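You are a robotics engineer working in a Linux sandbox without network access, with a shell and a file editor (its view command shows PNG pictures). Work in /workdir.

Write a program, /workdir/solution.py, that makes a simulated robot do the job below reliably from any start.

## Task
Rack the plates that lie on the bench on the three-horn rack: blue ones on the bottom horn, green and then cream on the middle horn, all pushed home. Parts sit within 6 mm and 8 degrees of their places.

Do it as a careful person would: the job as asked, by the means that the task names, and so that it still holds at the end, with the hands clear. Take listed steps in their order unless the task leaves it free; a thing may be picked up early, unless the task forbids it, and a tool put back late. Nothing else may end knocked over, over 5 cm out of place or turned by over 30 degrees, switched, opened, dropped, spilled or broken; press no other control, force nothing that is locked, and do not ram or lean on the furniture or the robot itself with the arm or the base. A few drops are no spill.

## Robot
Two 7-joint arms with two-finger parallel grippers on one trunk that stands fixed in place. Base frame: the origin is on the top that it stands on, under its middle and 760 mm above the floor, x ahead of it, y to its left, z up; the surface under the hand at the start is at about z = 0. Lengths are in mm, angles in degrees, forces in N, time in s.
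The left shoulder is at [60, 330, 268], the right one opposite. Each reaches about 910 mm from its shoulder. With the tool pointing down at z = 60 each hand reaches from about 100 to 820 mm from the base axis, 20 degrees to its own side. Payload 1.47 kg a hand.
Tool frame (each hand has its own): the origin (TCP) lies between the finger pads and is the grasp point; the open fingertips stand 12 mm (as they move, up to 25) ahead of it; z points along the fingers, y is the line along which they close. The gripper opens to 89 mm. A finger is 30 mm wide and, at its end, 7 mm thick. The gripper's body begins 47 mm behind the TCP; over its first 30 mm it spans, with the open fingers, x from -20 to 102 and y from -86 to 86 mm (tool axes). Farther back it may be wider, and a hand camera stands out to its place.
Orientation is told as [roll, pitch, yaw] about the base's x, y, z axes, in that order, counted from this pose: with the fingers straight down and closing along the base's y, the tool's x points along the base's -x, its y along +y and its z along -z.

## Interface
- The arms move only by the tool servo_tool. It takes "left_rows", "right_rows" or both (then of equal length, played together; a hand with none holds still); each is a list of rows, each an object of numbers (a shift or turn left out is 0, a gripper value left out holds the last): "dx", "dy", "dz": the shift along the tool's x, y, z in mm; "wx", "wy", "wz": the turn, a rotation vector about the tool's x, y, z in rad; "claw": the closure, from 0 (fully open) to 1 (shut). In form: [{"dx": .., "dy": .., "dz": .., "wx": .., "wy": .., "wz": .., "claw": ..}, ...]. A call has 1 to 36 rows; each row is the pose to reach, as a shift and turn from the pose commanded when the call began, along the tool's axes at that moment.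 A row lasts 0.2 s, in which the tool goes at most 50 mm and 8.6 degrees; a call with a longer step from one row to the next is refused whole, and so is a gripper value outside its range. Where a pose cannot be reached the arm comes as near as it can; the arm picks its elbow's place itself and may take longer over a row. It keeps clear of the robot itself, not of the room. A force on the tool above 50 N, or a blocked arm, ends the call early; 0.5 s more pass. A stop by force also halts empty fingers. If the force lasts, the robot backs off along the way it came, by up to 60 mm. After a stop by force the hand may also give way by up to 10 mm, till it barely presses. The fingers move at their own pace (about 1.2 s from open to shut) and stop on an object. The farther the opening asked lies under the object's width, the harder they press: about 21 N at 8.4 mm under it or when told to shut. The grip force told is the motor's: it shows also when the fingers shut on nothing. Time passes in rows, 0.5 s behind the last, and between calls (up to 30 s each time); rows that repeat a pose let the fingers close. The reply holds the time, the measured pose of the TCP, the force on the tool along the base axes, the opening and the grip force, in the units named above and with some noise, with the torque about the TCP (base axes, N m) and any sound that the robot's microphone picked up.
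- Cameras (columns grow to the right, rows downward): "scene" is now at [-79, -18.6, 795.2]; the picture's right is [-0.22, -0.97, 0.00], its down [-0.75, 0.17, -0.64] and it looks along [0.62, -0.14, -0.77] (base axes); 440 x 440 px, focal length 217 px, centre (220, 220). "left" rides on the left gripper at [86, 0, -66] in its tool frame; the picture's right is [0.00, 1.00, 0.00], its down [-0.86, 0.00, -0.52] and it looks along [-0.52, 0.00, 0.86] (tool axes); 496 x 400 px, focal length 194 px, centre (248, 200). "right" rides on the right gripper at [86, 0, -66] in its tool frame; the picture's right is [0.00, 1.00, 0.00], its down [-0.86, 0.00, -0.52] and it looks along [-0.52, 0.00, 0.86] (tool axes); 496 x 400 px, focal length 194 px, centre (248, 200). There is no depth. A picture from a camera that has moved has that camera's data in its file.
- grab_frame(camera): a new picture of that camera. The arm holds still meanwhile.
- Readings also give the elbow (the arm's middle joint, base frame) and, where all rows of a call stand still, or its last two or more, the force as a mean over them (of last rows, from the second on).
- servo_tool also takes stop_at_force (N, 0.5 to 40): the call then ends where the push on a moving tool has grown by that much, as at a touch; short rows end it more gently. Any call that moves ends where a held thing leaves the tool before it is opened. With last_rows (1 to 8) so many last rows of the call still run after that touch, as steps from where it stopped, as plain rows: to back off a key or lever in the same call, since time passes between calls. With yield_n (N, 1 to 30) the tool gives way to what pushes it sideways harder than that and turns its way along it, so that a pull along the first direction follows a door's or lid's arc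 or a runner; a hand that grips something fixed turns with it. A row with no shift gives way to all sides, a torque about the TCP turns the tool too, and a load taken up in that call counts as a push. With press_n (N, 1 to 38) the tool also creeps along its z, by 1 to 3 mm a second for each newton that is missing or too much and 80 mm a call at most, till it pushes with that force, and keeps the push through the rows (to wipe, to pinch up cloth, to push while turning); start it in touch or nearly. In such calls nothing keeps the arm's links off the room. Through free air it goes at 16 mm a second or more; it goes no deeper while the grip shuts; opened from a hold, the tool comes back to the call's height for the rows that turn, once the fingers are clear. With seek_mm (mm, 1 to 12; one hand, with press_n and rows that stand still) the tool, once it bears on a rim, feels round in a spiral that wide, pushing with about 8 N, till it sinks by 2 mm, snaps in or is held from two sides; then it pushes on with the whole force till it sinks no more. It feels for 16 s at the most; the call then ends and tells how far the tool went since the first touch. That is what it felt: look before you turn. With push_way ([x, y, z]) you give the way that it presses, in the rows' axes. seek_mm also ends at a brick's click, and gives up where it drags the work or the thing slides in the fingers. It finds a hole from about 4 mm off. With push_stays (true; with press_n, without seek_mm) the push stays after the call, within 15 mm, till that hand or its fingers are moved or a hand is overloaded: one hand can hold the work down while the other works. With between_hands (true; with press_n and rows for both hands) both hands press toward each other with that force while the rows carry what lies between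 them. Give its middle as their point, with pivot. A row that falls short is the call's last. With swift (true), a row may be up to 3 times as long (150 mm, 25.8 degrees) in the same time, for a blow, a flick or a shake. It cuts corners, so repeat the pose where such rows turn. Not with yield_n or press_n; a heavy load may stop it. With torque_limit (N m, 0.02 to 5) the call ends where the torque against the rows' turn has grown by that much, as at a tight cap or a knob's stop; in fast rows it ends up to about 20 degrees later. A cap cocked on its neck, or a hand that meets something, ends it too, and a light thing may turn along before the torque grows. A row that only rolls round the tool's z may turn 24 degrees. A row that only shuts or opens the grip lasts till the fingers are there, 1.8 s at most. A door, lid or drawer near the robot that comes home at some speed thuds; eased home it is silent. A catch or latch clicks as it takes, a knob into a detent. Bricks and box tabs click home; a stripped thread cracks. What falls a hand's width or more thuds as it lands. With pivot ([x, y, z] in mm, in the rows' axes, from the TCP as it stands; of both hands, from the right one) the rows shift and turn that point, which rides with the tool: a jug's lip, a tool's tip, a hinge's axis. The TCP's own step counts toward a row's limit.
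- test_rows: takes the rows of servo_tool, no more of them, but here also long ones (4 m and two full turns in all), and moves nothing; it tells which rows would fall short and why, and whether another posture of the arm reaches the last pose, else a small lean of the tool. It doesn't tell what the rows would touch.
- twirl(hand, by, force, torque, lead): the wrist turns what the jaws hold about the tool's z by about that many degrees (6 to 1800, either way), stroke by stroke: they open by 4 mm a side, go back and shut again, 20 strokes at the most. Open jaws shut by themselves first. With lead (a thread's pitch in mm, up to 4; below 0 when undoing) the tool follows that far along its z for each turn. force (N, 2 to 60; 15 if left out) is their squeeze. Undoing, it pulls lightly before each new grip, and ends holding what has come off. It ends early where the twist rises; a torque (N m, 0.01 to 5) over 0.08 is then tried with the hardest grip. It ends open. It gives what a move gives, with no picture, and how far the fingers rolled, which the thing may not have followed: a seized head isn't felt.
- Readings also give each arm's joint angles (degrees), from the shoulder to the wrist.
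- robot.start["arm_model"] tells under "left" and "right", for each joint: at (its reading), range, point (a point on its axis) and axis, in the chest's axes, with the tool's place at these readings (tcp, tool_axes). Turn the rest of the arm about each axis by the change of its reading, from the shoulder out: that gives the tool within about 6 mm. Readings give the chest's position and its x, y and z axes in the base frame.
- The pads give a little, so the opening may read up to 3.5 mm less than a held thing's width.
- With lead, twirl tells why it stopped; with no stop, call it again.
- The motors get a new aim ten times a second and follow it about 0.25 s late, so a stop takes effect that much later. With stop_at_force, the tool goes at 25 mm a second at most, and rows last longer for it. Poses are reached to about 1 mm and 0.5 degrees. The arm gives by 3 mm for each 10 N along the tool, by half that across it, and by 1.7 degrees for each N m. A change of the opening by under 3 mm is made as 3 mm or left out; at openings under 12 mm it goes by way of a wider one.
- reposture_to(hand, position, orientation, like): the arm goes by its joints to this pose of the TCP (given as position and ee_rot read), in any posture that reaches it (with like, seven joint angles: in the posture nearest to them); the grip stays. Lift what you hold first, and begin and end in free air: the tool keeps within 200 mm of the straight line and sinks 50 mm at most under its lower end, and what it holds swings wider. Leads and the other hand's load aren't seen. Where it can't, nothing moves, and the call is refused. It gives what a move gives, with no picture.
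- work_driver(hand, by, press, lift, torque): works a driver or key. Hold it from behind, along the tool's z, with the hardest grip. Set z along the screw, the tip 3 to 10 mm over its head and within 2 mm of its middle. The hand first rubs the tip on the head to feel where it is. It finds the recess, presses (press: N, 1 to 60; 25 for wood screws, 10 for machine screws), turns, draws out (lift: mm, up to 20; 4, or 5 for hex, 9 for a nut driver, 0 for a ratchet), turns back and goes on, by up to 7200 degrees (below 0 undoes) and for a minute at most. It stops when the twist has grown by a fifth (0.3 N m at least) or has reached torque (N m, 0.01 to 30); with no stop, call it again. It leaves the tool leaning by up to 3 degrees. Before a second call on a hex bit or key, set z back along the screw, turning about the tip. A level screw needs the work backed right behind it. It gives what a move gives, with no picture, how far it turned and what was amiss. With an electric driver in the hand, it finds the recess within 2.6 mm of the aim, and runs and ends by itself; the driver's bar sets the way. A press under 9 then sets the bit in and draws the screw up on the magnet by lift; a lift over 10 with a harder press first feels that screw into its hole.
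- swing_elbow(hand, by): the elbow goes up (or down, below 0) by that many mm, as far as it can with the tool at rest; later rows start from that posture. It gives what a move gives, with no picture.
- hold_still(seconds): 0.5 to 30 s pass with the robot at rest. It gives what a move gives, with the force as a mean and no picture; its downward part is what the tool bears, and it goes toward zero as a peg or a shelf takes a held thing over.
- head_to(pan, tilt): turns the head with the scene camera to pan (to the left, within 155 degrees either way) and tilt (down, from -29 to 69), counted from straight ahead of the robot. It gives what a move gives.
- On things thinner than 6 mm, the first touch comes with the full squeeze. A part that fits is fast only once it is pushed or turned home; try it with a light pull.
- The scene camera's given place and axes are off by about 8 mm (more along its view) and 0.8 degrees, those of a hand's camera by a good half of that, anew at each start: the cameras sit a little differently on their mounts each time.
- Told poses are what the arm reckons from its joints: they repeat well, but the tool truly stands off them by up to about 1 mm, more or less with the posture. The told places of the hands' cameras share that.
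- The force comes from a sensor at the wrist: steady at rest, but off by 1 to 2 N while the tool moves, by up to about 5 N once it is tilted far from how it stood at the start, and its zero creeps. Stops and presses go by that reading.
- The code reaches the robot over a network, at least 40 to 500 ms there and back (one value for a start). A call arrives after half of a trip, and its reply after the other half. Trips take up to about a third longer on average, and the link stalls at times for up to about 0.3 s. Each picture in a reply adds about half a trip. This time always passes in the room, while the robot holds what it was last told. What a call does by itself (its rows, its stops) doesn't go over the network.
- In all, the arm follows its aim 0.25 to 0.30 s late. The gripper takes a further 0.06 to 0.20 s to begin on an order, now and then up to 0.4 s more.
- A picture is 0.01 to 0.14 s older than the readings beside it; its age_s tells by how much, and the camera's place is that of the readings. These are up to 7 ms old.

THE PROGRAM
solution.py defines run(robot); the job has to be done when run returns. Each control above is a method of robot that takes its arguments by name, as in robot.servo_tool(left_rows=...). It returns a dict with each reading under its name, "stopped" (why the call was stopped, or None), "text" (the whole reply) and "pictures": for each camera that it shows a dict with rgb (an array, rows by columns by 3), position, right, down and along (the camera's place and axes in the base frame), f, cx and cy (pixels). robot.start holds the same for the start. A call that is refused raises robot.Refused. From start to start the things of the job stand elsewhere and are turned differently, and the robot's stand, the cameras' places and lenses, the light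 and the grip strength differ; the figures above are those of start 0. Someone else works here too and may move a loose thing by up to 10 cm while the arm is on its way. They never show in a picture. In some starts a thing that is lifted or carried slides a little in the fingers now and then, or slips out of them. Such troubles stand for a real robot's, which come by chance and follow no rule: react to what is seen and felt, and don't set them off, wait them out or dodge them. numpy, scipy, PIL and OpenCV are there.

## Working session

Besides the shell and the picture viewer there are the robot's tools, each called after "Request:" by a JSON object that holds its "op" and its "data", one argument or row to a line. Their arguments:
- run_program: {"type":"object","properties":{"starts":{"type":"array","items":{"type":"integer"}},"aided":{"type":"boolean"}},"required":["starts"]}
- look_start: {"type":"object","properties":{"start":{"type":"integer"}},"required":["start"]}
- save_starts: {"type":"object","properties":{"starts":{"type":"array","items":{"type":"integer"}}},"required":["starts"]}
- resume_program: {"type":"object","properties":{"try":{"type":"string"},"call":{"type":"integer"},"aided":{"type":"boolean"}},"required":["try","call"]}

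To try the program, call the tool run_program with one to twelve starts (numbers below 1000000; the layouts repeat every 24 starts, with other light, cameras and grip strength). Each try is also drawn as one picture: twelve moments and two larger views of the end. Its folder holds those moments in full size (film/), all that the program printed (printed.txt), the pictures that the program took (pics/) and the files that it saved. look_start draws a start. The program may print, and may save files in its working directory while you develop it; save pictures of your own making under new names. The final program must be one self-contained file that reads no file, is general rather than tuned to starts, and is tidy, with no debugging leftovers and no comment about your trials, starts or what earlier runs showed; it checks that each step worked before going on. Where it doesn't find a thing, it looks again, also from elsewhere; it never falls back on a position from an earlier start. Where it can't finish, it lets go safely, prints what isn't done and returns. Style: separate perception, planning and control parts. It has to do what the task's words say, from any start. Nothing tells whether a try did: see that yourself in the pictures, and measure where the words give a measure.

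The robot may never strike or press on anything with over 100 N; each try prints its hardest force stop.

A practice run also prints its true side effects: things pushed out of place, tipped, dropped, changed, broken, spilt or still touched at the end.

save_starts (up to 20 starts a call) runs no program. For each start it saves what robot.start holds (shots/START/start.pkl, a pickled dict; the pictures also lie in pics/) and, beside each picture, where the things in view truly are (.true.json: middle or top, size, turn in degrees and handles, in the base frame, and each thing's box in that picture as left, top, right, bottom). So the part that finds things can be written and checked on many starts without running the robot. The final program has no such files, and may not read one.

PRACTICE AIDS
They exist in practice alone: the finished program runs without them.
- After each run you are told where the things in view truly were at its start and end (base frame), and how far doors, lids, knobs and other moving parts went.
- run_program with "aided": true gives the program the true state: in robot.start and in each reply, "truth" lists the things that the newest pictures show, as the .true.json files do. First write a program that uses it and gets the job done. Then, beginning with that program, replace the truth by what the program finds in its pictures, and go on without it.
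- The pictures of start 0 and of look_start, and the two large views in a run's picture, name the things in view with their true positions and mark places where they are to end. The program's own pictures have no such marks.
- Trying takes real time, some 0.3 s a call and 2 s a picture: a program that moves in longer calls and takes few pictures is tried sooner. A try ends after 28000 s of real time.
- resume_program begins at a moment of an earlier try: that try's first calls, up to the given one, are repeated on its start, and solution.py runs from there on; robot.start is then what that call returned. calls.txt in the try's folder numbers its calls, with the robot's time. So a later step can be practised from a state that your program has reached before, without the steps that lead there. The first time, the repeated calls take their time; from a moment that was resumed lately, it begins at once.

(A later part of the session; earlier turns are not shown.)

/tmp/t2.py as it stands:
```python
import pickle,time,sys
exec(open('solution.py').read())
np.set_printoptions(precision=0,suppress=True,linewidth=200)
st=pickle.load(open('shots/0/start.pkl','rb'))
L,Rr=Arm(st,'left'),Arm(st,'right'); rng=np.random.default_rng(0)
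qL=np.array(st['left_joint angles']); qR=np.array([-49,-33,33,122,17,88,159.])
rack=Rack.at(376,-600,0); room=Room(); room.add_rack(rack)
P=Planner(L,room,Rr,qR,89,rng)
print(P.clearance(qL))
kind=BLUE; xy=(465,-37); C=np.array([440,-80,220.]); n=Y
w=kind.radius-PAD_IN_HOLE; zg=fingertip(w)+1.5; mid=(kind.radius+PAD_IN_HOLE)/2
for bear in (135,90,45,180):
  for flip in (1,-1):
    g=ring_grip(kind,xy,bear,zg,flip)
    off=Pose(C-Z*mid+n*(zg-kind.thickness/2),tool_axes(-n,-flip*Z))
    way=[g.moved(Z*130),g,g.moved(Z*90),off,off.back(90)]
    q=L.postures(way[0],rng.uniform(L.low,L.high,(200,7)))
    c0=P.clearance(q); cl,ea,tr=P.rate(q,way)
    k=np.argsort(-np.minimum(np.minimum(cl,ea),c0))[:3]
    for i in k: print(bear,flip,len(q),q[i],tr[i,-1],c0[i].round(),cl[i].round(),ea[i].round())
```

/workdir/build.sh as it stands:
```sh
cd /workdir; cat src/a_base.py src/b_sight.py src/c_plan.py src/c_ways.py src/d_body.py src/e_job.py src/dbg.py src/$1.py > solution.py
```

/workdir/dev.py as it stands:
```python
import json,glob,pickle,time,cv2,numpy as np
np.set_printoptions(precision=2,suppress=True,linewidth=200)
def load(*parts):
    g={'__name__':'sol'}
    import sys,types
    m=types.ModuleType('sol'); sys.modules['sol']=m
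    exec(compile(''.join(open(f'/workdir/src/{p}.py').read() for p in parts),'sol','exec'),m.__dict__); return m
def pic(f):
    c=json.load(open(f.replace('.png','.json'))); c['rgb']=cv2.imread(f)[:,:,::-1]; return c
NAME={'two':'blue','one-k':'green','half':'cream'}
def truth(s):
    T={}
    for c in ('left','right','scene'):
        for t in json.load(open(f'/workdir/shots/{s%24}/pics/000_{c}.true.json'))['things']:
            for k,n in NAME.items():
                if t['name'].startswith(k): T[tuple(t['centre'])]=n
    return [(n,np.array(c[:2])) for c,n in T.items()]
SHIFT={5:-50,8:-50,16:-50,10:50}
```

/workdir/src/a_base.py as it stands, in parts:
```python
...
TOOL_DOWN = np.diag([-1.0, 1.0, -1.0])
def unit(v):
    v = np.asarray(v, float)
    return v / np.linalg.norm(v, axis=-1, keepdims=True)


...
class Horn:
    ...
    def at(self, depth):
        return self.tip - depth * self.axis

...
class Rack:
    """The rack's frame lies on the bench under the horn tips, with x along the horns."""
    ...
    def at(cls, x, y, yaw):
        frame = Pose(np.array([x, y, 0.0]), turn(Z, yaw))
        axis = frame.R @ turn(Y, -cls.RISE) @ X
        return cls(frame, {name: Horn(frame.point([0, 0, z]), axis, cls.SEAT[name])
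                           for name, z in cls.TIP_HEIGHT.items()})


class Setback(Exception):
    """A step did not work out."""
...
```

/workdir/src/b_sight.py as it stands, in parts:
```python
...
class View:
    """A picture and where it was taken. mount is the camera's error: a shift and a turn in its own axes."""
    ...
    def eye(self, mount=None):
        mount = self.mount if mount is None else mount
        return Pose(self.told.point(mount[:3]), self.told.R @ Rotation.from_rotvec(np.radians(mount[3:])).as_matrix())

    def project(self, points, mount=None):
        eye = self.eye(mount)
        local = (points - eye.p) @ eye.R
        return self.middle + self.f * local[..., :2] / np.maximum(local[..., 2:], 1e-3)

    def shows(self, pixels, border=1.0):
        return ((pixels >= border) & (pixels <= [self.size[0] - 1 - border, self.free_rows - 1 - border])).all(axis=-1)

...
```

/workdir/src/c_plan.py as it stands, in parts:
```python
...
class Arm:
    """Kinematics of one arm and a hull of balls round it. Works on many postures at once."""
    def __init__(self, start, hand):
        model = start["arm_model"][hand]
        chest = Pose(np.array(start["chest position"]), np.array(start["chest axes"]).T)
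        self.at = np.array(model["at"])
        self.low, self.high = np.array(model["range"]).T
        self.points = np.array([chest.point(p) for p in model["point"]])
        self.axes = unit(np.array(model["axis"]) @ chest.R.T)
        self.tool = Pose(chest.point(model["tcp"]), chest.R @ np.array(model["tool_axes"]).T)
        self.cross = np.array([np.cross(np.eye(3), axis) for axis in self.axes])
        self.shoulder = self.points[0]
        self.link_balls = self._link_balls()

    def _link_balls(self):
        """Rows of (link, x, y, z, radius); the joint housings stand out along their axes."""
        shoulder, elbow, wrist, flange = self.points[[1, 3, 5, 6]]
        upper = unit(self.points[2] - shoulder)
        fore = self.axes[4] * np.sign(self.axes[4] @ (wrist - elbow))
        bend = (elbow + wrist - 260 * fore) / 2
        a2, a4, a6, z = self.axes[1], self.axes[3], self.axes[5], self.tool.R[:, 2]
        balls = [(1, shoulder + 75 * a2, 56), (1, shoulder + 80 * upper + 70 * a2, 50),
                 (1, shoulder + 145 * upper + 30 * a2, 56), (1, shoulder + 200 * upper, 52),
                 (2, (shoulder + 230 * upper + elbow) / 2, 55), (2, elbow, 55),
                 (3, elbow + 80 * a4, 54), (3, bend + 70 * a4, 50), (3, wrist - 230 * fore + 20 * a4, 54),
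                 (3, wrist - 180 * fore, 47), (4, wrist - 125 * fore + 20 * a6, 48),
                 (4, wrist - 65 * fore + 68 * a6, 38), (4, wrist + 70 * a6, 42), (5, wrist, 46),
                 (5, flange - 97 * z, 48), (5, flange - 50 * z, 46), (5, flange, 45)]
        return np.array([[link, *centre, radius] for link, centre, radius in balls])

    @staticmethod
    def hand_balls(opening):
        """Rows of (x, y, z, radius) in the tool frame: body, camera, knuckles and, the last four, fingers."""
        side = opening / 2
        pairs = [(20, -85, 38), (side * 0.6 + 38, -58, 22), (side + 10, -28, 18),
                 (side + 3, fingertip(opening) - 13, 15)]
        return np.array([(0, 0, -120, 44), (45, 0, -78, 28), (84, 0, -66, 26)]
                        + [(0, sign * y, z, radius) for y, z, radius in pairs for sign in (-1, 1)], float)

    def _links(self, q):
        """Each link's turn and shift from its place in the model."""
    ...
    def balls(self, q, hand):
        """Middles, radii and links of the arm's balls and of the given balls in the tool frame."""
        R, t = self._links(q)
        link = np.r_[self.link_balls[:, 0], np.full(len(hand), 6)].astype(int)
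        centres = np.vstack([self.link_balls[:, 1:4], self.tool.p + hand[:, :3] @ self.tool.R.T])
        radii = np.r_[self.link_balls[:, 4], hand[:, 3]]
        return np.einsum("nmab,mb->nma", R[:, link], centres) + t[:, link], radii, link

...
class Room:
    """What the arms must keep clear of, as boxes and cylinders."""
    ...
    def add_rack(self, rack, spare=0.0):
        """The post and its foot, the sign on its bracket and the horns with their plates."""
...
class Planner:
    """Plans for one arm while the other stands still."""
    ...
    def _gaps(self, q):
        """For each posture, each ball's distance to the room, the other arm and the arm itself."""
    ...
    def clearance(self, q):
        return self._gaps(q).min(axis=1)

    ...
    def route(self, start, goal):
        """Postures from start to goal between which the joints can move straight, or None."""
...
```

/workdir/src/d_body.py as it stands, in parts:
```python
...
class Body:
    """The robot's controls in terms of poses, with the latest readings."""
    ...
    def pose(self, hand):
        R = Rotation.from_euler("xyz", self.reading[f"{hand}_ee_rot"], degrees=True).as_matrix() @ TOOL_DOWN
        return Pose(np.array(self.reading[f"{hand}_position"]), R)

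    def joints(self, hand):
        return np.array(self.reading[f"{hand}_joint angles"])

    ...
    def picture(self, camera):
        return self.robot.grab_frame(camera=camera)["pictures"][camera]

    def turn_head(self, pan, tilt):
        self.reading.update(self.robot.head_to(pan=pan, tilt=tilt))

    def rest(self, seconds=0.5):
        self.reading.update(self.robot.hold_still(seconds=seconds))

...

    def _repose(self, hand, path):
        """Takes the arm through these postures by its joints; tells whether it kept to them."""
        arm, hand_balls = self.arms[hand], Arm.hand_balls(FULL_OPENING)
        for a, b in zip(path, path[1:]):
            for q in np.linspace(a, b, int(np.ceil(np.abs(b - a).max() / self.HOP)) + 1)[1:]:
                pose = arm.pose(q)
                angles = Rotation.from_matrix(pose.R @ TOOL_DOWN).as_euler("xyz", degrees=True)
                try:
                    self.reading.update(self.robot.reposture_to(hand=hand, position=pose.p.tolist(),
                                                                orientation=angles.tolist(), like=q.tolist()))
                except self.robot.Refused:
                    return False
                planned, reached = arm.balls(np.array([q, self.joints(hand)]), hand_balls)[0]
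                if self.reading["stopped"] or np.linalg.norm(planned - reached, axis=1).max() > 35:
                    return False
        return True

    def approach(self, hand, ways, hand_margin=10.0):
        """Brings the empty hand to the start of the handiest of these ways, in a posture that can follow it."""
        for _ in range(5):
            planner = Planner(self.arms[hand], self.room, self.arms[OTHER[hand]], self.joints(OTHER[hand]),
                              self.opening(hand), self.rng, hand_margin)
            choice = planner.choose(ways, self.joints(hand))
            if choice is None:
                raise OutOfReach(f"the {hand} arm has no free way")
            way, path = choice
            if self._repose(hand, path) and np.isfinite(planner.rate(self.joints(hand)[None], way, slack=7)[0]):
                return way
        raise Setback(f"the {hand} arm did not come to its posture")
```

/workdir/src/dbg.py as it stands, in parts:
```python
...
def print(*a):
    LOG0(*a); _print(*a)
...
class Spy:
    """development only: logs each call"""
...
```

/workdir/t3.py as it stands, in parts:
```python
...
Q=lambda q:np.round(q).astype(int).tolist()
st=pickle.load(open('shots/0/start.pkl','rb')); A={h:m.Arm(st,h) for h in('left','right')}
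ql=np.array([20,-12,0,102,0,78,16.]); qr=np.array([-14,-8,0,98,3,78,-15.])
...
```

```bash
cd /workdir && tail -32 runs/012_start0/calls.log | cut -c1-230
```

```text
  #62 grab_frame {'camera': 'right'}
  #63 repos r t80.9 p[430.4,-516.1,252.9] e[0.1,-61.0,-120.0] F[-0.2,-0.3,0.6] T[0.09,-0.06,0.03] g88.9/0.1 q[-16,8,18,116,-51,97,-44]  
  #64 hold_ l t82.0 p[509.6,229.8,419.6] e[-0.2,12.9,179.9] F[0.2,-0.2,-0.2] T[0.04,0.02,0.0] g88.9/0.1 q[20,-12,-5,102,-5,78,16]  
  #64 hold_ r t82.0 p[430.5,-516.4,252.9] e[-0.1,-60.9,-119.9] F[-0.1,0.0,0.7] T[0.08,-0.06,0.04] g88.9/0.0 q[-16,8,18,116,-50,97,-44]  
  #65 grab_frame {'camera': 'right'}
  #66 repos r t83.7 p[491.9,-594.2,252.9] e[-0.3,-60.9,-124.7] F[-0.5,0.0,0.2] T[0.04,-0.07,0.08] g88.9/0.1 q[-18,24,12,96,-55,99,-50]  
  #67 hold_ l t84.8 p[509.6,229.9,419.6] e[-0.2,12.9,179.9] F[0.1,-0.3,-0.4] T[0.05,0.0,0.0] g88.9/0.1 q[20,-12,-5,102,-5,78,16]  
  #67 hold_ r t84.8 p[491.9,-593.4,253.2] e[0.0,-61.0,-125.0] F[0.0,-0.1,0.3] T[0.05,-0.03,0.01] g88.9/0.1 q[-18,24,12,96,-55,99,-49]  
  #68 grab_frame {'camera': 'right'}
  #69 repos r t87.3 p[468.5,-623.9,273.2] e[-1.0,-45.7,-132.3] F[-0.2,-0.1,-0.1] T[0.02,-0.03,0.02] g88.9/0.1 q[-18,18,0,94,-40,92,-57]  STOP
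     ! ['the right forearm leant on something, up to 71 N', 'stops so far: 1', 'stopped (right hand): the arm was blocked; the commanded pose is now the measured one']
  #70 repos r t88.4 p[466.6,-628.2,275.0] e[-1.0,-44.1,-132.6] F[-0.4,0.0,-0.3] T[-0.01,-0.03,0.04] g88.9/0.0 q[-18,17,0,94,-39,91,-58]  STOP
     ! ['the right forearm leant on something, up to 74 N', 'stops so far: 2', 'stopped (right hand): the arm was blocked; the commanded pose is now the measured one']
  #71 repos r t90.3 p[472.6,-614.0,271.1] e[-1.2,-43.0,-131.9] F[-0.5,-0.2,-0.5] T[0.0,-0.04,0.04] g88.9/0.0 q[-18,17,1,94,-38,91,-58]  STOP
     ! ['the right forearm leant on something, up to 67 N', 'hardest press of base, trunk or arm so far: 46 N', 'stops so far: 3', 'stopped (right hand): the arm was blocked (forearm on something outside); the commanded pose is no
  #72 repos r t91.4 p[469.0,-623.5,275.2] e[-0.8,-42.5,-132.7] F[-0.5,0.0,-0.1] T[0.01,-0.06,0.05] g88.9/0.0 q[-18,17,0,94,-38,91,-58]  STOP
     ! ['the right forearm leant on something, up to 66 N', 'hardest press of base, trunk or arm so far: 46 N', 'stops so far: 4', 'stopped (right hand): the arm was blocked (forearm on something outside); the commanded pose is no
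  #73 repos r t92.5 p[472.0,-623.2,275.0] e[-0.8,-41.8,-132.1] F[-0.6,0.0,-0.1] T[0.02,-0.07,0.06] g88.9/0.1 q[-19,17,0,94,-37,90,-59]  STOP
     ! ['the right forearm leant on something, up to 59 N', 'hardest press of base, trunk or arm so far: 46 N', 'stops so far: 5', 'stopped (right hand): the arm was blocked (forearm on something outside); the commanded pose is no
@@ SETBACK the right arm did not come to its posture
.
.
.
.
.
.
.
.
.
.
.
.
```

View /workdir/runs/012_start0/film.png

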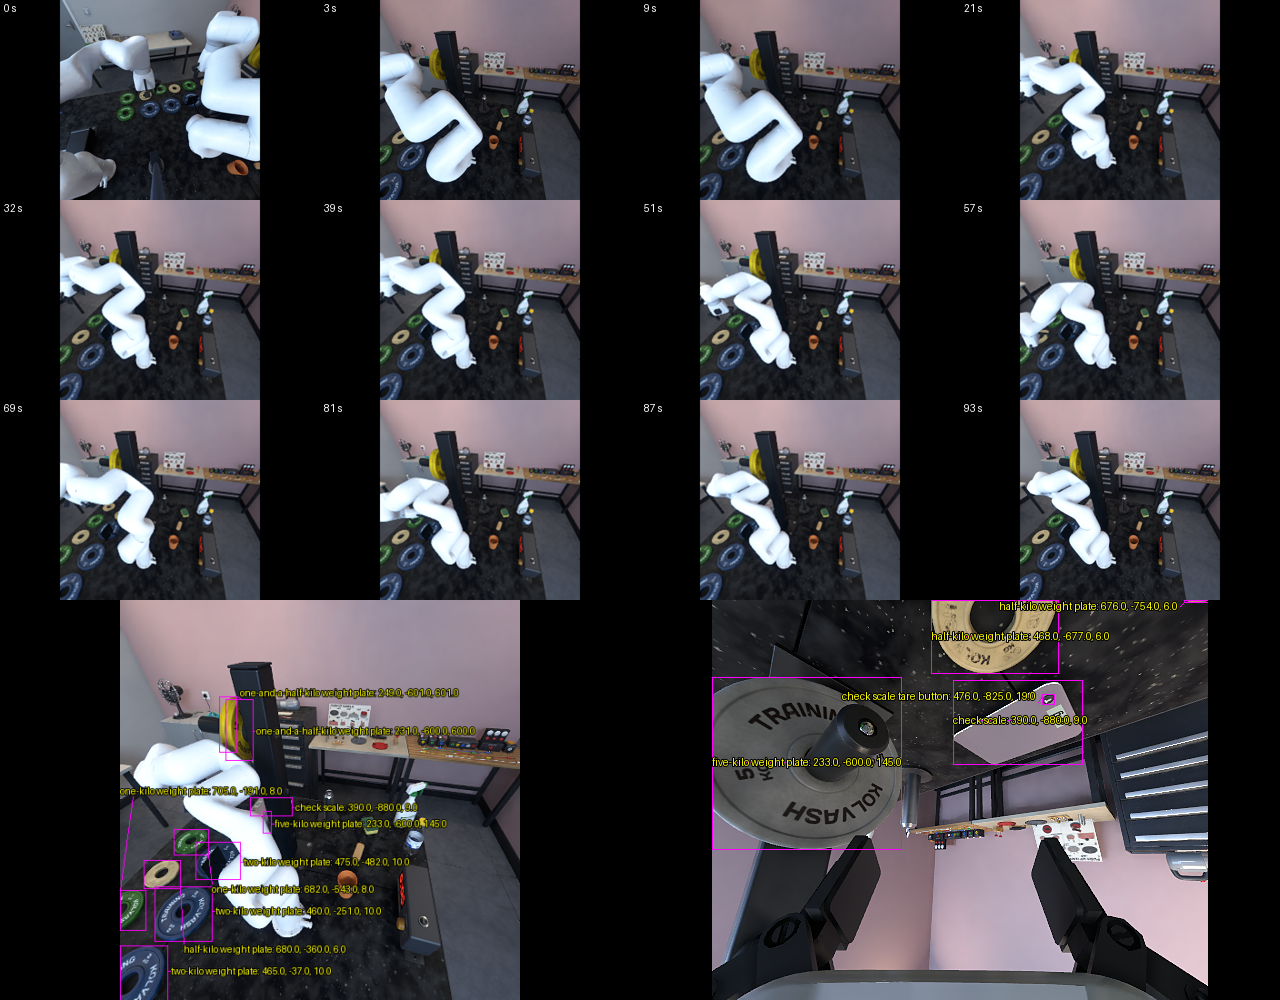

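```bash
cd /workdir && ls runs/012_start0/film | head -40 | tr '\n' ' '; cat > t4.py <<'E'
from dev import *
import sys
m=load('a_base','b_sight','c_plan','c_ways')
ims=[]
def draw(f,qs,st,sc=1.6):
    v=m.View(pic(f),np.zeros(6),False); a=cv2.resize(cv2.imread(f),None,fx=sc,fy=sc,interpolation=cv2.INTER_CUBIC)
    for h,q in qs.items():
        A=m.Arm(st,h); c,r,l=A.balls(np.array(q),A.hand_balls(89)[:3]); c=c[0]
        for i,(cc,rr) in enumerate(zip(c,r)):
            d=cc-v.eye().p; u=m.unit(np.cross(d,m.Z)); w=m.unit(np.cross(d,u)); t=np.linspace(0,6.3,30)[:,None]
            if d@v.eye().R[:,2]<rr+20: continue
            cv2.polylines(a,[(v.project(cc+rr*(np.cos(t)*u+np.sin(t)*w))*sc).astype(np.int32)],True,(0,0,255) if h=='right' else (255,0,0),1)
            cv2.putText(a,str(i),tuple((v.project(cc)*sc).astype(int).tolist()),0,.45,(0,128,0),1)
    ims.append(a)
st=pickle.load(open('shots/0/start.pkl','rb')); qs={h:st[h+'_joint angles'] for h in('left','right')}
draw('shots/0/pics/000_scene.png',qs,st)
draw(sorted(glob.glob('runs/012_start0/pics/*scene.png'))[2],qs,st)
cv2.imwrite('/tmp/m.png',np.hstack(ims))
A=m.Arm(st,'right'); print(A.points,A.axes,A.at)
E
python3 t4.py
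```

```text
00_0s.png 01_3s.png 02_9s.png 03_21s.png 04_32s.png 05_39s.png 06_51s.png 07_57s.png 08_69s.png 09_81s.png 10_87s.png 11_93s.png [[  60.  -330.   268.1]
 [  60.  -330.   268.1]
 [ -52.  -170.9  487.2]
 [ -13.7 -187.7  519. ]
 [ 260.4 -327.8  688. ]
 [ 260.4 -327.8  688. ]
 [ 325.4 -367.1  590.9]] [[ 0.    0.    1.  ]
 [ 0.82  0.58  0.  ]
 [-0.38  0.54  0.75]
 [ 0.57  0.78 -0.27]
 [ 0.82 -0.5   0.29]
 [ 0.52  0.86 -0.  ]
 [-0.    0.   -1.  ]] [-54.85 -41.6   24.43 111.67  16.64 106.62 148.77]
```

View /tmp/m.png

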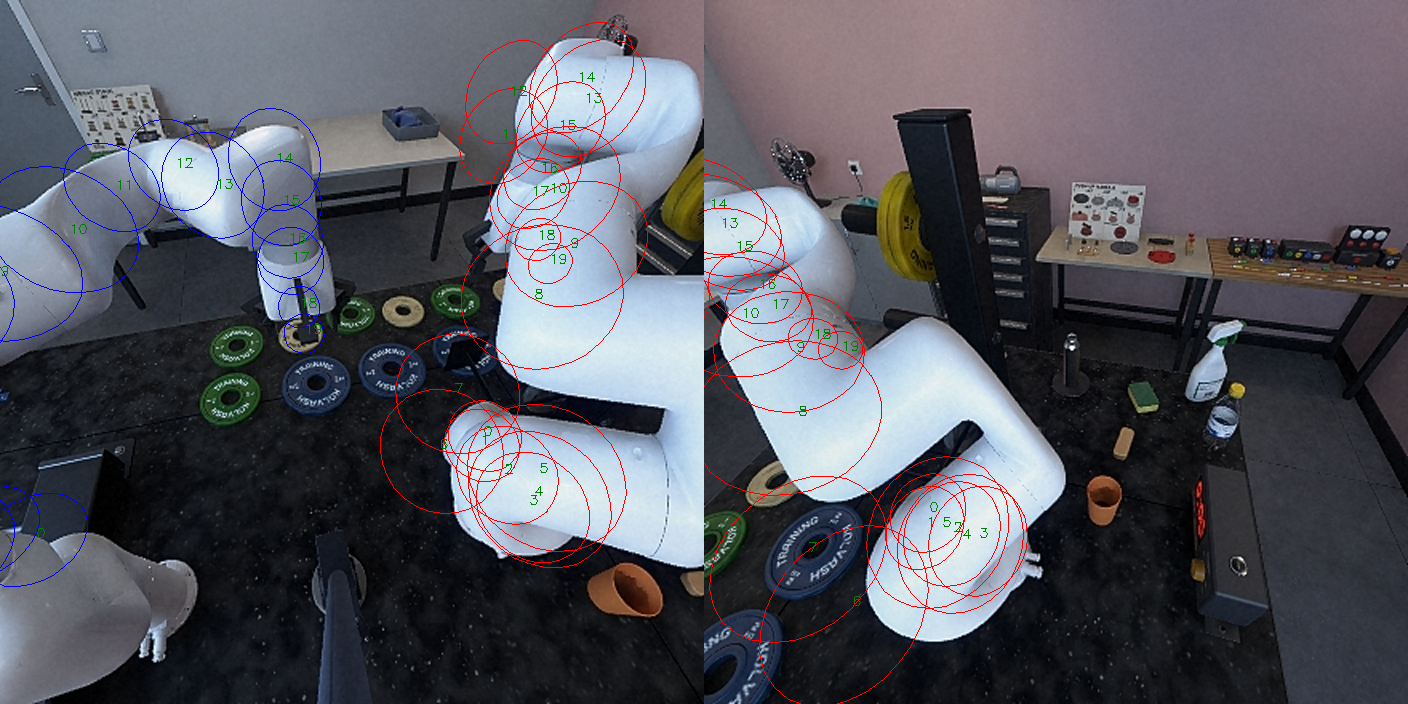

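```bash
cd /workdir && cat > src/x_carve.py <<'E'
import pickle
def run(robot):
    robot=Spy(robot); b=Body(robot); A=b.arms['left']
    for arm in b.arms.values():
        P=arm.points; a2,a4,a6=arm.axes[[1,3,5]]; fore=arm.axes[4]*np.sign(arm.axes[4]@(P[5]-P[3])); up=unit(P[2]-P[1])
        extra=[(1,P[1]-75*a2,56),(1,P[1]+80*up-70*a2,50),(3,P[3]-70*a4,55),(3,P[3]-140*a4,55),(3,P[5]-280*fore-140*a4,55),(3,P[5]-260*fore-70*a4,55),(4,P[5]-75*a6,45),(4,P[5]-70*fore-75*a6,45)]
        arm.link_balls=np.vstack([arm.link_balls,[[l,*c,r] for l,c,r in extra]])
    b.room.add_rack(Rack.at(376,-600,0),10)
    b.turn_head(28,50); log=[]; rng=np.random.default_rng(1); n=0
    pl=Planner(A,b.room,b.arms['right'],b.joints('right'),89,rng,10)
    while n<36:
        q=rng.uniform([-60,-20,-170,60,-170,0,-150],[60,70,170,140,170,130,150])
        p=A.pose(q).p; c=A.balls(q,pl.hand)[0][0]
        if pl.clearance(q)[0]<28 or c[:,2].max()>620 or p[0]<250 or c[:,1].min()<-150 or c[:,0].min()<-100: continue
        path=pl.route(b.joints('left'),q)
        if path is None or len(path)>3: continue
        ok=b._repose('left',path)
        if b.reading['stopped']: break
        b.rest(); b.picture('scene'); log.append((robot.n,b.joints('left'),b.joints('right'))); n+=1
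        pickle.dump(log,open('log.pkl','wb'))
E
sh build.sh x_carve
```

```text
(no output)
```

Request:
{"op": "run_program", "data": {
  "starts": [1],
  "aided": true
}}

```text
start 1: the program ran to its end; ended at 276 s after 209 calls; force stops 0; side effects: none; picture: runs/013_start1/film.png
truly, at the start (base frame, mm): two-kilo weight plate middle [487.0, -30.0, 10.0], turned 89.0 degrees; two-kilo weight plate middle [474.0, -491.0, 10.0], turned 95.0 degrees; two-kilo weight plate middle [470.0, -254.0, 10.0], turned 85.0 degrees; one-kilo weight plate middle [468.0, 179.0, 8.0], turned 97.0 degrees; one-kilo weight plate middle [656.0, 170.0, 8.0], turned 89.0 degrees; one-kilo weight plate middle [692.0, -185.0, 8.0], turned 93.0 degrees; one-kilo weight plate middle [681.0, -539.0, 8.0], turned 84.0 degrees; half-kilo weight plate middle [498.0, -678.0, 6.0], turned 89.0 degrees; half-kilo weight plate middle [680.0, -4.0, 6.0], turned 89.0 degrees; half-kilo weight plate middle [667.0, -359.0, 6.0], turned 85.0 degrees; half-kilo weight plate middle [678.0, -740.0, 6.0], turned 73.0 degrees; one-and-a-half-kilo weight plate middle [248.0, -600.0, 601.0], turned 95.0 degrees; one-and-a-half-kilo weight plate middle [230.0, -600.0, 600.0], turned 92.0 degrees; five-kilo weight plate middle [234.0, -600.0, 145.0], turned 92.0 degrees
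truly, at the end (base frame, mm): two-kilo weight plate middle [487.0, -30.0, 10.0], turned 89.0 degrees; two-kilo weight plate middle [474.0, -491.0, 10.0], turned 95.0 degrees; two-kilo weight plate middle [470.0, -254.0, 10.0], turned 85.0 degrees; one-kilo weight plate middle [468.0, 179.0, 8.0], turned 97.0 degrees; one-kilo weight plate middle [656.0, 170.0, 8.0], turned 89.0 degrees; one-kilo weight plate middle [692.0, -185.0, 8.0], turned 93.0 degrees; one-kilo weight plate middle [681.0, -539.0, 8.0], turned 84.0 degrees; half-kilo weight plate middle [498.0, -678.0, 6.0], turned 89.0 degrees; half-kilo weight plate middle [680.0, -4.0, 6.0], turned 89.0 degrees; half-kilo weight plate middle [667.0, -359.0, 6.0], turned 85.0 degrees; half-kilo weight plate middle [678.0, -740.0, 6.0], turned 73.0 degrees; five-kilo weight plate middle [234.0, -600.0, 145.0], turned 92.0 degrees
```

```bash
cd /workdir && grep -c REFUSED runs/013_start1/calls.log; cat > carve.py <<'E'
from dev import *
m=load('a_base','b_sight','c_plan','c_ways')
st=pickle.load(open('shots/1/start.pkl','rb')); A=m.Arm(st,'left'); log=pickle.load(open('runs/013_start1/log.pkl','rb'))
F=sorted(glob.glob('runs/013_start1/pics/*scene.png'))[-len(log):]
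I=np.array([cv2.imread(f) for f in F]).astype(np.float32); I/=np.median(I[:,300:,330:].reshape(len(I),-1),axis=1)[:,None,None,None]/40
bg=np.percentile(I,25,axis=0); fg=(np.abs(I-bg).max(3)>0.25*bg.max(2)+8)|(bg.min(2)>75)
fg=np.array([cv2.morphologyEx(f.astype(np.uint8),cv2.MORPH_CLOSE,np.ones((3,3))) for f in fg])>0
V=[m.View(pic(f),np.zeros(6),False) for f in F]; R,t=A._links(np.array([l[1] for l in log]))
P=A.points; a2,a4,a6=A.axes[[1,3,5]]; fore=A.axes[4]*np.sign(A.axes[4]@(P[5]-P[3])); up=m.unit(P[2]-P[1]); z=A.tool.R[:,2]
frames={1:(P[1],up,a2),2:(P[1],up,a4),3:(P[5],fore,a4),4:(P[5],fore,a6),5:(P[5],z,a6)}
rng={1:(-90,330),2:(100,400),3:(-440,0),4:(-280,100),5:(-120,200)}
out=[]
for l,(o,u,s) in frames.items():
    w=np.cross(s,u); a=np.arange(*rng[l],5.)[:84]; a=np.r_[a,a[-1]+5*np.arange(1,85-len(a))]; b=np.arange(-220,160,5.); c=np.arange(-160,160,5.)
    G=o+a[:,None,None,None]*u+b[None,:,None,None]*s+c[None,None,:,None]*w; miss=np.zeros(G.shape[:3],int); seen=miss.copy()
    for k,v in enumerate(V):
        px=v.project(G@R[k,l].T+t[k,l]); ok=v.shows(px); ij=np.clip(px+.5,0,439).astype(int); miss+=ok&~fg[k][ij[...,1],ij[...,0]]; seen+=ok
    occ=(miss<=1)&(seen>5)
    print(l,'elbow',np.array([u,s,w])@(P[3]-o),'flange',np.array([u,s,w])@(P[6]-o))
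    col=[]
    for ax,vals in((2,b),(1,c)):
        im=cv2.resize((np.clip(occ.sum(ax)*10,0,200)+55*occ.any(ax)).astype(np.uint8).T,None,fx=4,fy=4,interpolation=cv2.INTER_NEAREST); im=cv2.cvtColor(im,cv2.COLOR_GRAY2BGR)
        for x in range(-500,501,50):
            X=int((x-a[0])/5*4+2);Y=int((x-vals[0])/5*4+2)
            cv2.line(im,(X,0),(X,999),(0,140,0) if x else (0,0,255));cv2.line(im,(0,Y),(999,Y),(0,140,0) if x else (0,0,255))
            if x%100==0: cv2.putText(im,str(x),(X,10),0,.35,(0,255,255));cv2.putText(im,str(x),(0,Y),0,.35,(0,255,255))
        for ll,*cc,r in A.link_balls:
            if ll==l: d=np.array([u,s,w])@(cc-o); cv2.circle(im,(int((d[0]-a[0])*.8+2),int((d[1 if ax==2 else 2]-vals[0])*.8+2)),int(r*.8),(255,100,0))
        col.append(im); col.append(np.full((6,im.shape[1],3),255,np.uint8))
    out.append(np.vstack(col))
cv2.imwrite('/tmp/m.png',np.hstack(out))
E
python3 carve.py
```

```text
1
1 elbow [293.05  -2.61  52.51] flange [295.06 -23.41 457.11]
2 elbow [293.05   0.02  52.57] flange [295.06  -0.57 457.71]
3 elbow [-342.44    0.03   77.49] flange [ 61.65  -0.56 106.71]
4 elbow [-342.44    0.41   77.49] flange [ 61.65  -0.03 106.71]
5 elbow [124.76   0.41 328.18] flange [ 97.01  -0.03 -76.01]
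```

View /tmp/m.png

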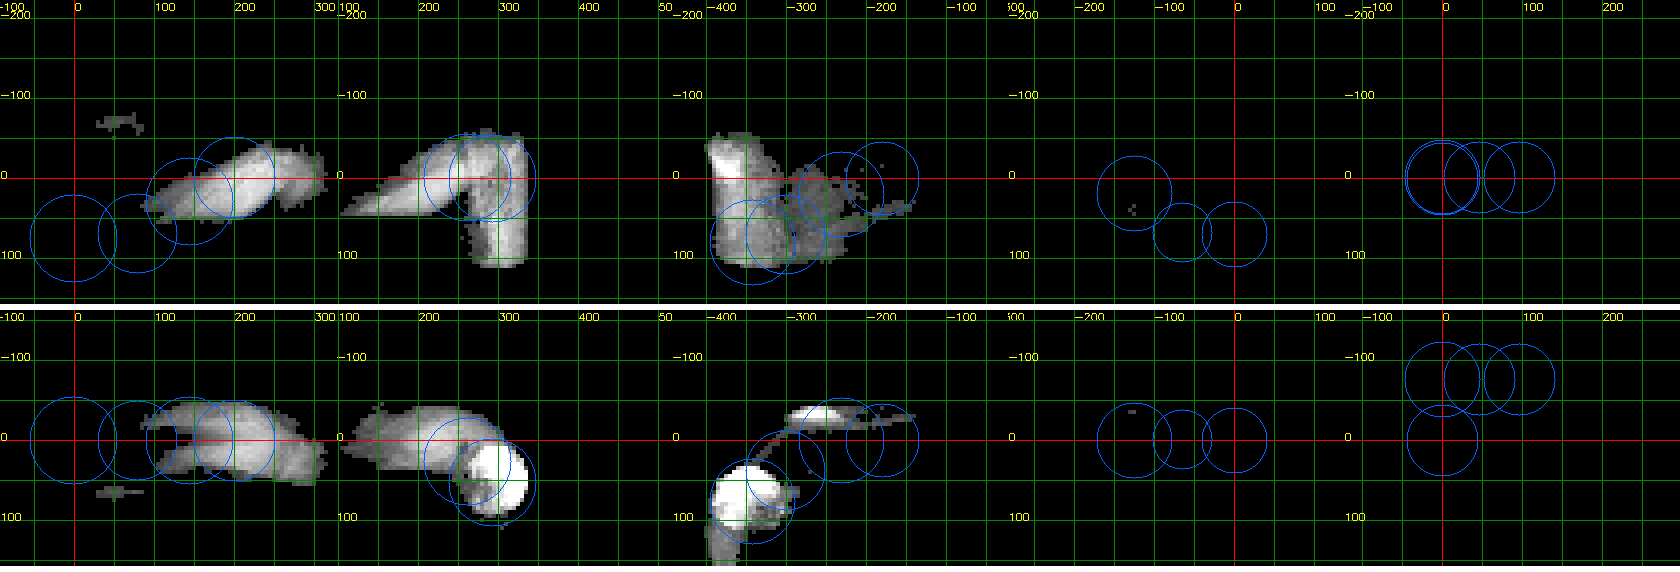

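```bash
cd /workdir && python3 - <<'E'
s=open('src/c_plan.py').read()
s=s.replace("self.link_balls = self._link_balls()","self.link_balls = self._link_balls(1 if hand == \"left\" else -1)")
s=s.replace('''    def _link_balls(self):
        """Rows of (link, x, y, z, radius); the joint housings stand out along their axes."""''','''    def _link_balls(self, side):
        """Rows of (link, x, y, z, radius); the joint housings stand out along their axes, away from the trunk."""''')
s=s.replace("        a2, a4, a6, z = self.axes[1], self.axes[3], self.axes[5], self.tool.R[:, 2]\n","        a2, a4, a6 = side * self.axes[[1, 3, 5]]\n        z = self.tool.R[:, 2]\n")
open('src/c_plan.py','w').write(s)
s=open('t4.py').read()
s=s[:s.index("cv2.imwrite")].replace("sc=1.6","sc=1.2")+'''
st=pickle.load(open('shots/2/start.pkl','rb')); draw('shots/2/pics/000_scene.png',{h:st[h+'_joint angles'] for h in('left','right')},st)
st=pickle.load(open('shots/1/start.pkl','rb')); log=pickle.load(open('runs/013_start1/log.pkl','rb')); F=sorted(glob.glob('runs/013_start1/pics/*scene.png'))[-len(log):]
for k in map(int,sys.argv[1:]): draw(F[k],{'left':log[k][1]},st)
cv2.imwrite('/tmp/m.png',np.vstack([np.hstack(ims[i:i+3]) for i in range(0,len(ims),3)]))
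'''
open('t4.py','w').write(s)
E
python3 t4.py 3 10 20
```

```text
(no output)
```

View /tmp/m.png

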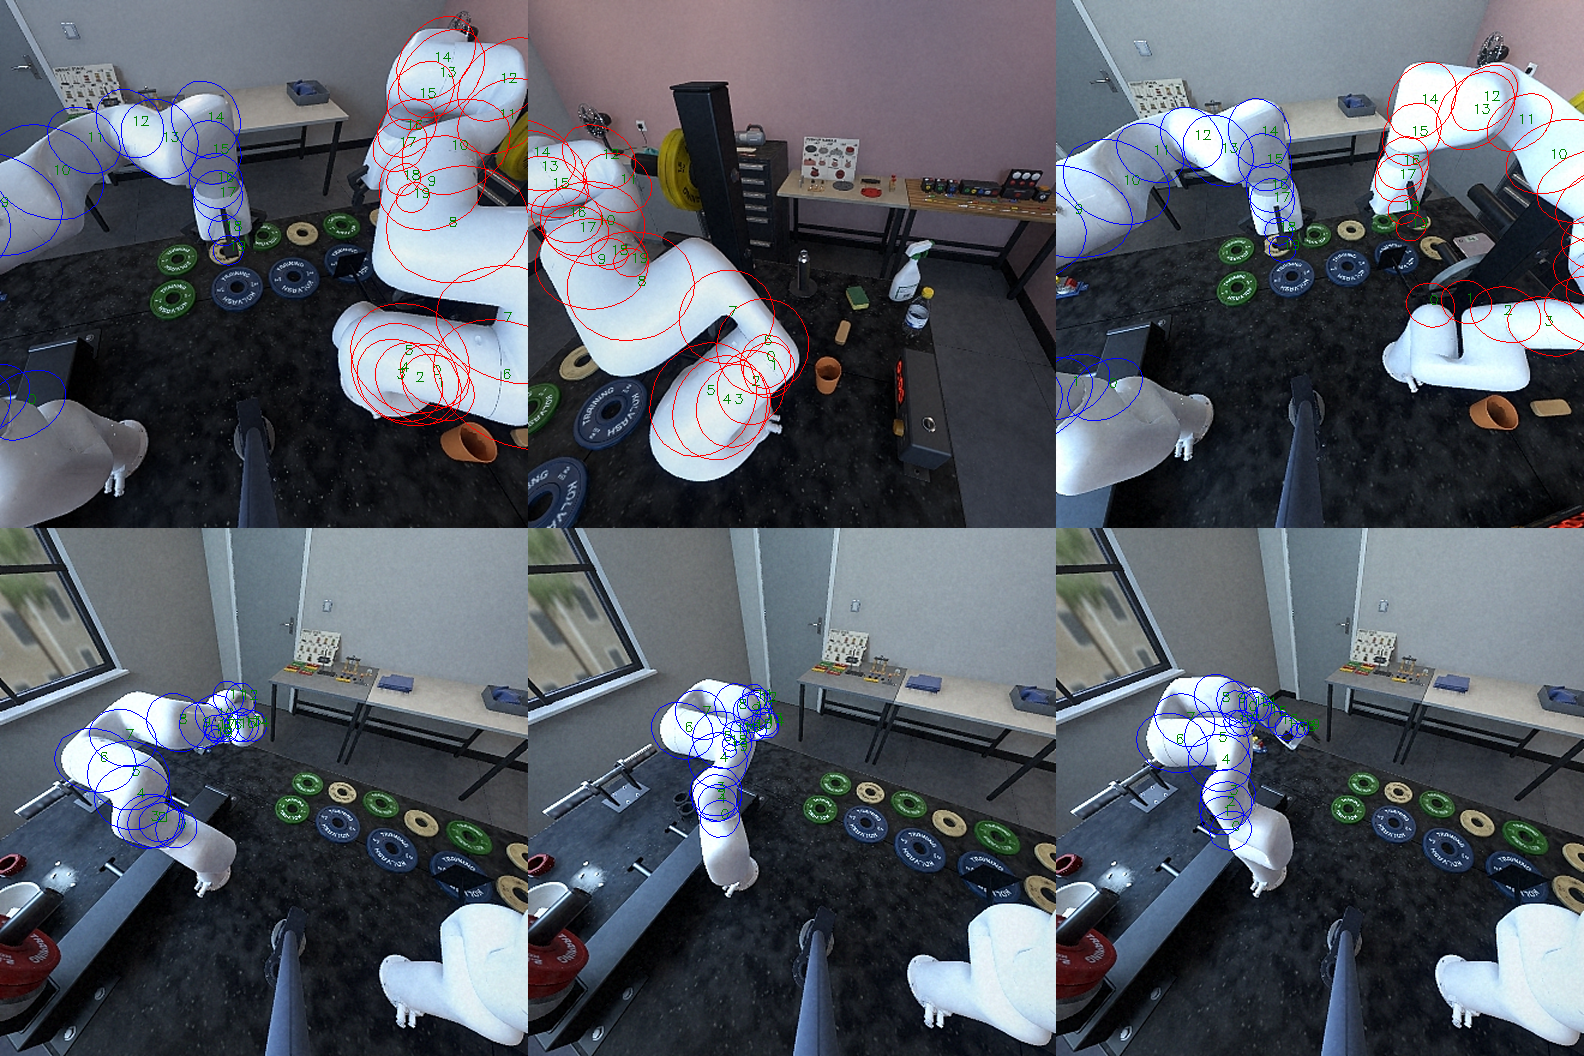

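```bash
cd /workdir && python3 - <<'E'
s=open('carve.py').read()
a=s.index("I=np.array"); b=s.index("fg=np.array([cv2.morph")
s=s[:a]+"I=np.array([cv2.GaussianBlur(cv2.imread(f),(0,0),.8) for f in F]).astype(np.float32); fg=(I.min(3)>88)&(I.max(3)-I.min(3)<55)\n"+s[b:]
s=s.replace("occ=(miss<=1)&(seen>5)","occ=(miss<=2)&(seen>5)")
open('carve.py','w').write(s)
E
python3 carve.py >/dev/null
```

```text
(no output)
```

View /tmp/m.png

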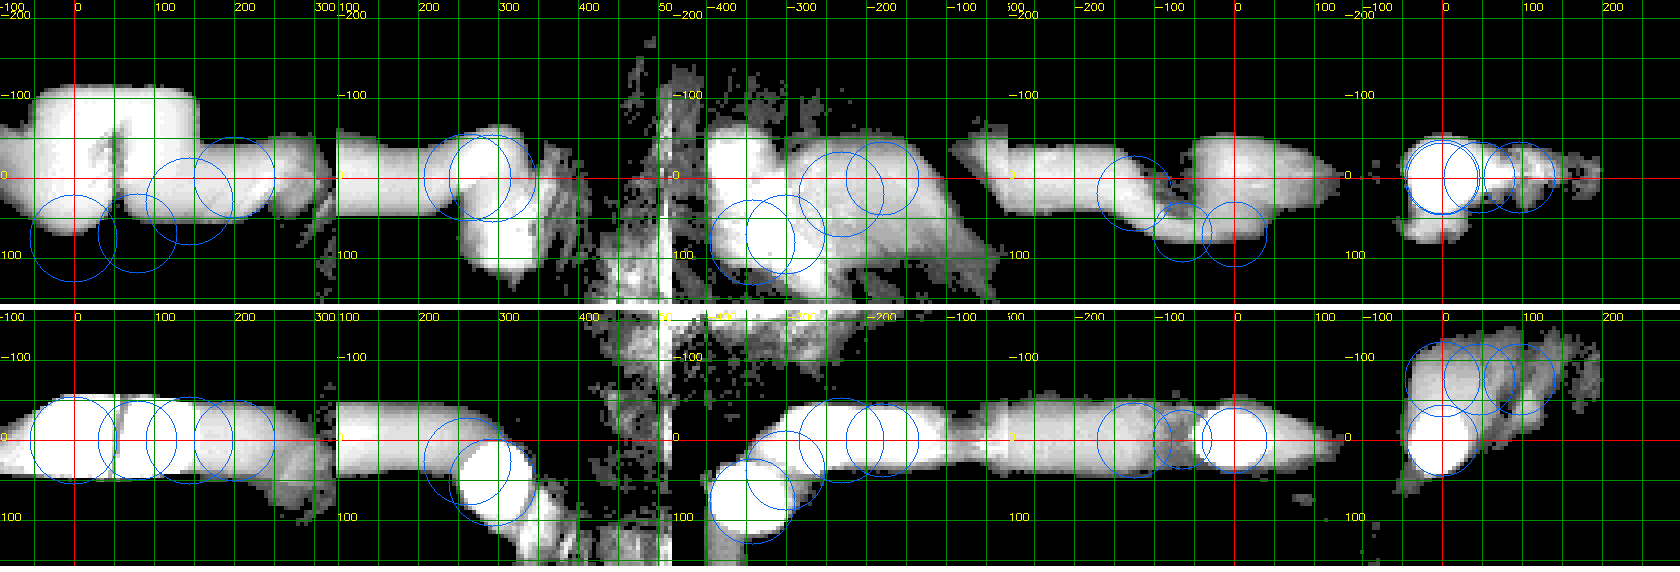

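```bash
cd /workdir && python3 - <<'E'
s=open('src/c_plan.py').read()
old=s[s.index("    def _link_balls"):s.index("    @staticmethod\n    def hand_balls")]
new='''    def _link_balls(self, side):
        """Rows of (link, x, y, z, radius). The links bend out along the joints' axes; the arms mirror each other."""
        shoulder, elbow, wrist, flange = self.points[[1, 3, 5, 6]]
        upper, z = unit(self.points[2] - shoulder), self.tool.R[:, 2]
        fore = self.axes[4] * np.sign(self.axes[4] @ (wrist - elbow))
        bend = wrist - 268 * fore
        a2, a4, a6 = side * self.axes[[1, 3, 5]]
        balls = [(1, shoulder - 70 * a2, 62), (1, shoulder + 110 * upper - 70 * a2, 62),
                 (1, shoulder + 120 * upper, 58), (1, shoulder + 190 * upper, 54),
                 (2, (shoulder + 230 * upper + elbow) / 2, 54), (2, elbow - 15 * a4, 58), (2, elbow + 35 * a4, 54),
                 (3, elbow + 78 * a4, 58), (3, (elbow + bend) / 2 + 80 * a4, 52), (3, bend + 75 * a4, 58),
                 (3, bend + 30 * a4, 54), (3, bend - 8 * a4, 56), (3, wrist - 215 * fore, 50),
                 (3, wrist - 165 * fore, 48), (4, wrist - 120 * fore + 15 * a6, 48),
                 (4, wrist - 65 * fore + 55 * a6, 42), (4, wrist + 48 * a6, 48), (5, wrist - 12 * a6, 50),
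                 (5, flange - 100 * z, 50), (5, flange - 50 * z, 47), (5, flange, 45)]
        return np.array([[link, *centre, radius] for link, centre, radius in balls])

'''
s=s.replace(old,new)
open('src/c_plan.py','w').write(s)
s=open('src/d_body.py').read()
old=s[s.index("    def _repose(self"):s.index("    def approach(")]
new='''    def _hop(self, hand, q):
        pose = self.arms[hand].pose(q)
        angles = Rotation.from_matrix(pose.R @ TOOL_DOWN).as_euler("xyz", degrees=True)
        self.reading.update(self.robot.reposture_to(hand=hand, position=pose.p.tolist(),
                                                    orientation=angles.tolist(), like=q.tolist()))

    def _repose(self, hand, path):
        """Takes the arm through these postures by its joints; tells whether it kept to them."""
        for a, b in zip(path, path[1:]):
            for q in np.linspace(a, b, int(np.ceil(np.abs(b - a).max() / self.HOP)) + 1)[1:]:
                before = self.joints(hand)
                try:
                    self._hop(hand, q)
                    if self.reading["stopped"]:
                        self._hop(hand, before)
                        raise Setback(f"something blocks the {hand} arm")
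                except self.robot.Refused:
                    return False
                planned, reached = self.arms[hand].balls(np.array([q, self.joints(hand)]), Arm.hand_balls(0))[0]
                if np.linalg.norm(planned - reached, axis=1).max() > 25:
                    return False
        return True

'''
s=s.replace(old,new)
open('src/d_body.py','w').write(s)
for f in('t2.py','t3.py'):
    s=open(f).read().replace(':17]',':21]').replace(',17:-4',',21:-4'); open(f,'w').write(s)
E
python3 - <<'E'
import os; os.chdir('/workdir')
from dev import *
m=load('a_base','b_sight','c_plan','c_ways')
out=[]
for s in range(24):
    st=pickle.load(open(f'shots/{s}/start.pkl','rb')); A={h:m.Arm(st,h) for h in('left','right')}
    room=m.Room(); room.add_rack(m.Rack.at(376+SHIFT.get(s,0),-600,0)); P=m.Planner(A['right'],room,A['left'],np.array(st['left_joint angles']),89,None,10)
    g=P._gaps(np.array(st['right_joint angles']))[0]; out.append(f'{s}:{g.min():.0f}({g.argmin()})')
    if s==0: g=P._gaps(np.array([-18,18,0,94,-40,92,-57.]))[0]; print('blocked posture',g.min(),g.argmin())
print(*out)
E
python3 t2.py v 0 | grep -v -E "pick|track|  (left|right) \[" | cut -c1-150
```

```text
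blocked posture -17.086502880123355 9
0:66(0) 1:37(15) 2:-21(9) 3:-21(9) 4:-21(9) 5:48(0) 6:-15(9) 7:-22(9) 8:44(0) 9:44(16) 10:3(9) 11:67(0) 12:23(15) 13:43(16) 14:42(0) 15:27(16) 16:41(0) 17:36(9) 18:-21(9) 19:66(0) 20:-5(13) 21:47(23) 22:-13(9) 23:-22(9)
0 look left [0] 2 [33, -13, -16, 102, -7, 78, 18] -> [33, -13, -16, 102, -7, 78, 18] ease 55 links 133 hand 205 cost 0 0.0s
0 look right [0] 2 [-50, -9, 31, 98, 9, 78, -19] -> [-50, -9, 31, 98, 9, 78, -19] ease 49 links 58 hand 153 cost 0 0.0s
0 cal left [0] 2 [32, 15, -11, 104, 3, 62, 90] -> [1, -12, 12, 102, 0, 77, 12] ease 39 links 132 hand 146 cost 0 0.3s
0 cal right [0] 3 [8, 11, -9, 108, 2, 61, -71] -> [32, -11, -41, 98, -5, 78, -9] ease 38 links 26 hand 67 cost 39 0.3s
0 middle right [0] 2 [26, -25, -5, 125, -68, 111, -71] -> [26, -25, -5, 125, -68, 111, -71] ease 56 links 86 hand 117 cost 0 0.0s
0 middle right [0] 2 [26, 14, -12, 119, -77, 124, -49] -> [26, 14, -12, 119, -77, 124, -49] ease 54 links 99 hand 88 cost 1 0.0s
0 middle right [0] 2 [12, 23, -19, 73, -59, 116, -75] -> [12, 23, -19, 73, -59, 116, -75] ease 46 links 72 hand 138 cost 0 0.0s
0 bottom right [0] 2 [15, 8, -15, 117, -48, 94, -46] -> [15, 8, -15, 117, -48, 94, -46] ease 64 links 63 hand 45 cost 0 0.0s
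0 bottom right [0] 2 [8, 24, -20, 97, -46, 91, -55] -> [8, 24, -20, 97, -46, 91, -55] ease 58 links 60 hand 127 cost 0 0.0s
0 bottom right [0] 2 [15, 20, -44, 95, -25, 84, -68] -> [15, 20, -44, 95, -25, 84, -68] ease 48 links 27 hand 56 cost 38 0.0s
0 hang right NONE 0.2s
0 hang right NONE 0.2s
0 slide right [4] 3 [-6, 1, -2, 128, -15, 58, 33] -> [6, 0, 13, 137, 0, 42, 52] ease 40 links 22 hand 33 cost 43 0.5s
0 hang right [0] 2 [11, -51, 34, 144, -4, 45, -135] -> [-117, -38, 91, 115, 2, 65, -21] ease 21 links 31 hand 3 cost 95 0.3s
0 hang right [0] 2 [34, -42, 18, 145, -29, 48, -115] -> [-37, 3, 41, 94, -57, 107, 11] ease 34 links 27 hand 11 cost 56 0.3s
0 hang right [0] 2 [38, -41, 15, 145, -33, 50, -113] -> [-26, 3, 30, 94, -56, 106, 11] ease 34 links 25 hand 11 cost 56 0.3s
0 slide right [5] 3 [-5, 42, 22, 71, -16, 68, -84] -> [-10, 8, 32, 129, -6, 44, -76] ease 37 links 71 hand 43 cost 0 0.5s
0 hang right [0] 2 [36, -41, 16, 145, -31, 49, -114] -> [-31, 3, 35, 94, -57, 107, 11] ease 34 links 26 hand 12 cost 54 0.3s
0 slide right [5] 3 [2, 43, -21, 70, 2, 73, 18] -> [37, 0, -17, 137, 0, 42, 51] ease 36 links 42 hand 18 cost 24 0.4s
0 hang right [0] 2 [34, -42, 18, 145, -29, 48, -115] -> [-37, 3, 41, 94, -57, 107, 11] ease 34 links 27 hand 14 cost 53 0.3s
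0 hang right [0] 2 [37, -41, 15, 146, -32, 49, -113] -> [-29, 3, 33, 94, -56, 106, 11] ease 33 links 23 hand 6 cost 64 0.3s
0 slide right [5] 3 [-6, 31, 1, 86, 0, 62, -93] -> [16, 7, 6, 129, -1, 43, -65] ease 47 links 50 hand 43 cost 0 0.5s
0 hang right [0] 2 [34, -42, 18, 146, -30, 48, -114] -> [-36, 3, 41, 94, -57, 107, 11] ease 33 links 25 hand 3 cost 67 0.3s
0 slide right [5] 3 [11, 21, -35, 113, -21, 58, 24] -> [33, 0, -14, 137, 0, 42, 54] ease 41 links 28 hand 17 cost 47 0.4s
0 hang right [0] 2 [42, -40, 12, 145, -36, 50, -110] -> [-18, 3, 22, 94, -56, 106, 10] ease 34 links 22 hand 3 cost 69 0.3s
0 slide right [2] 3 [2, 63, -61, 61, 48, 66, 108] -> [106, 40, -92, 134, 49, 58, 139] ease 33 links 15 hand 32 cost 75 0.5s
0 hang right [0] 2 [34, -42, 18, 146, -30, 48, -114] -> [-34, 3, 38, 94, -57, 107, 11] ease 33 links 24 hand 3 cost 67 0.2s
```

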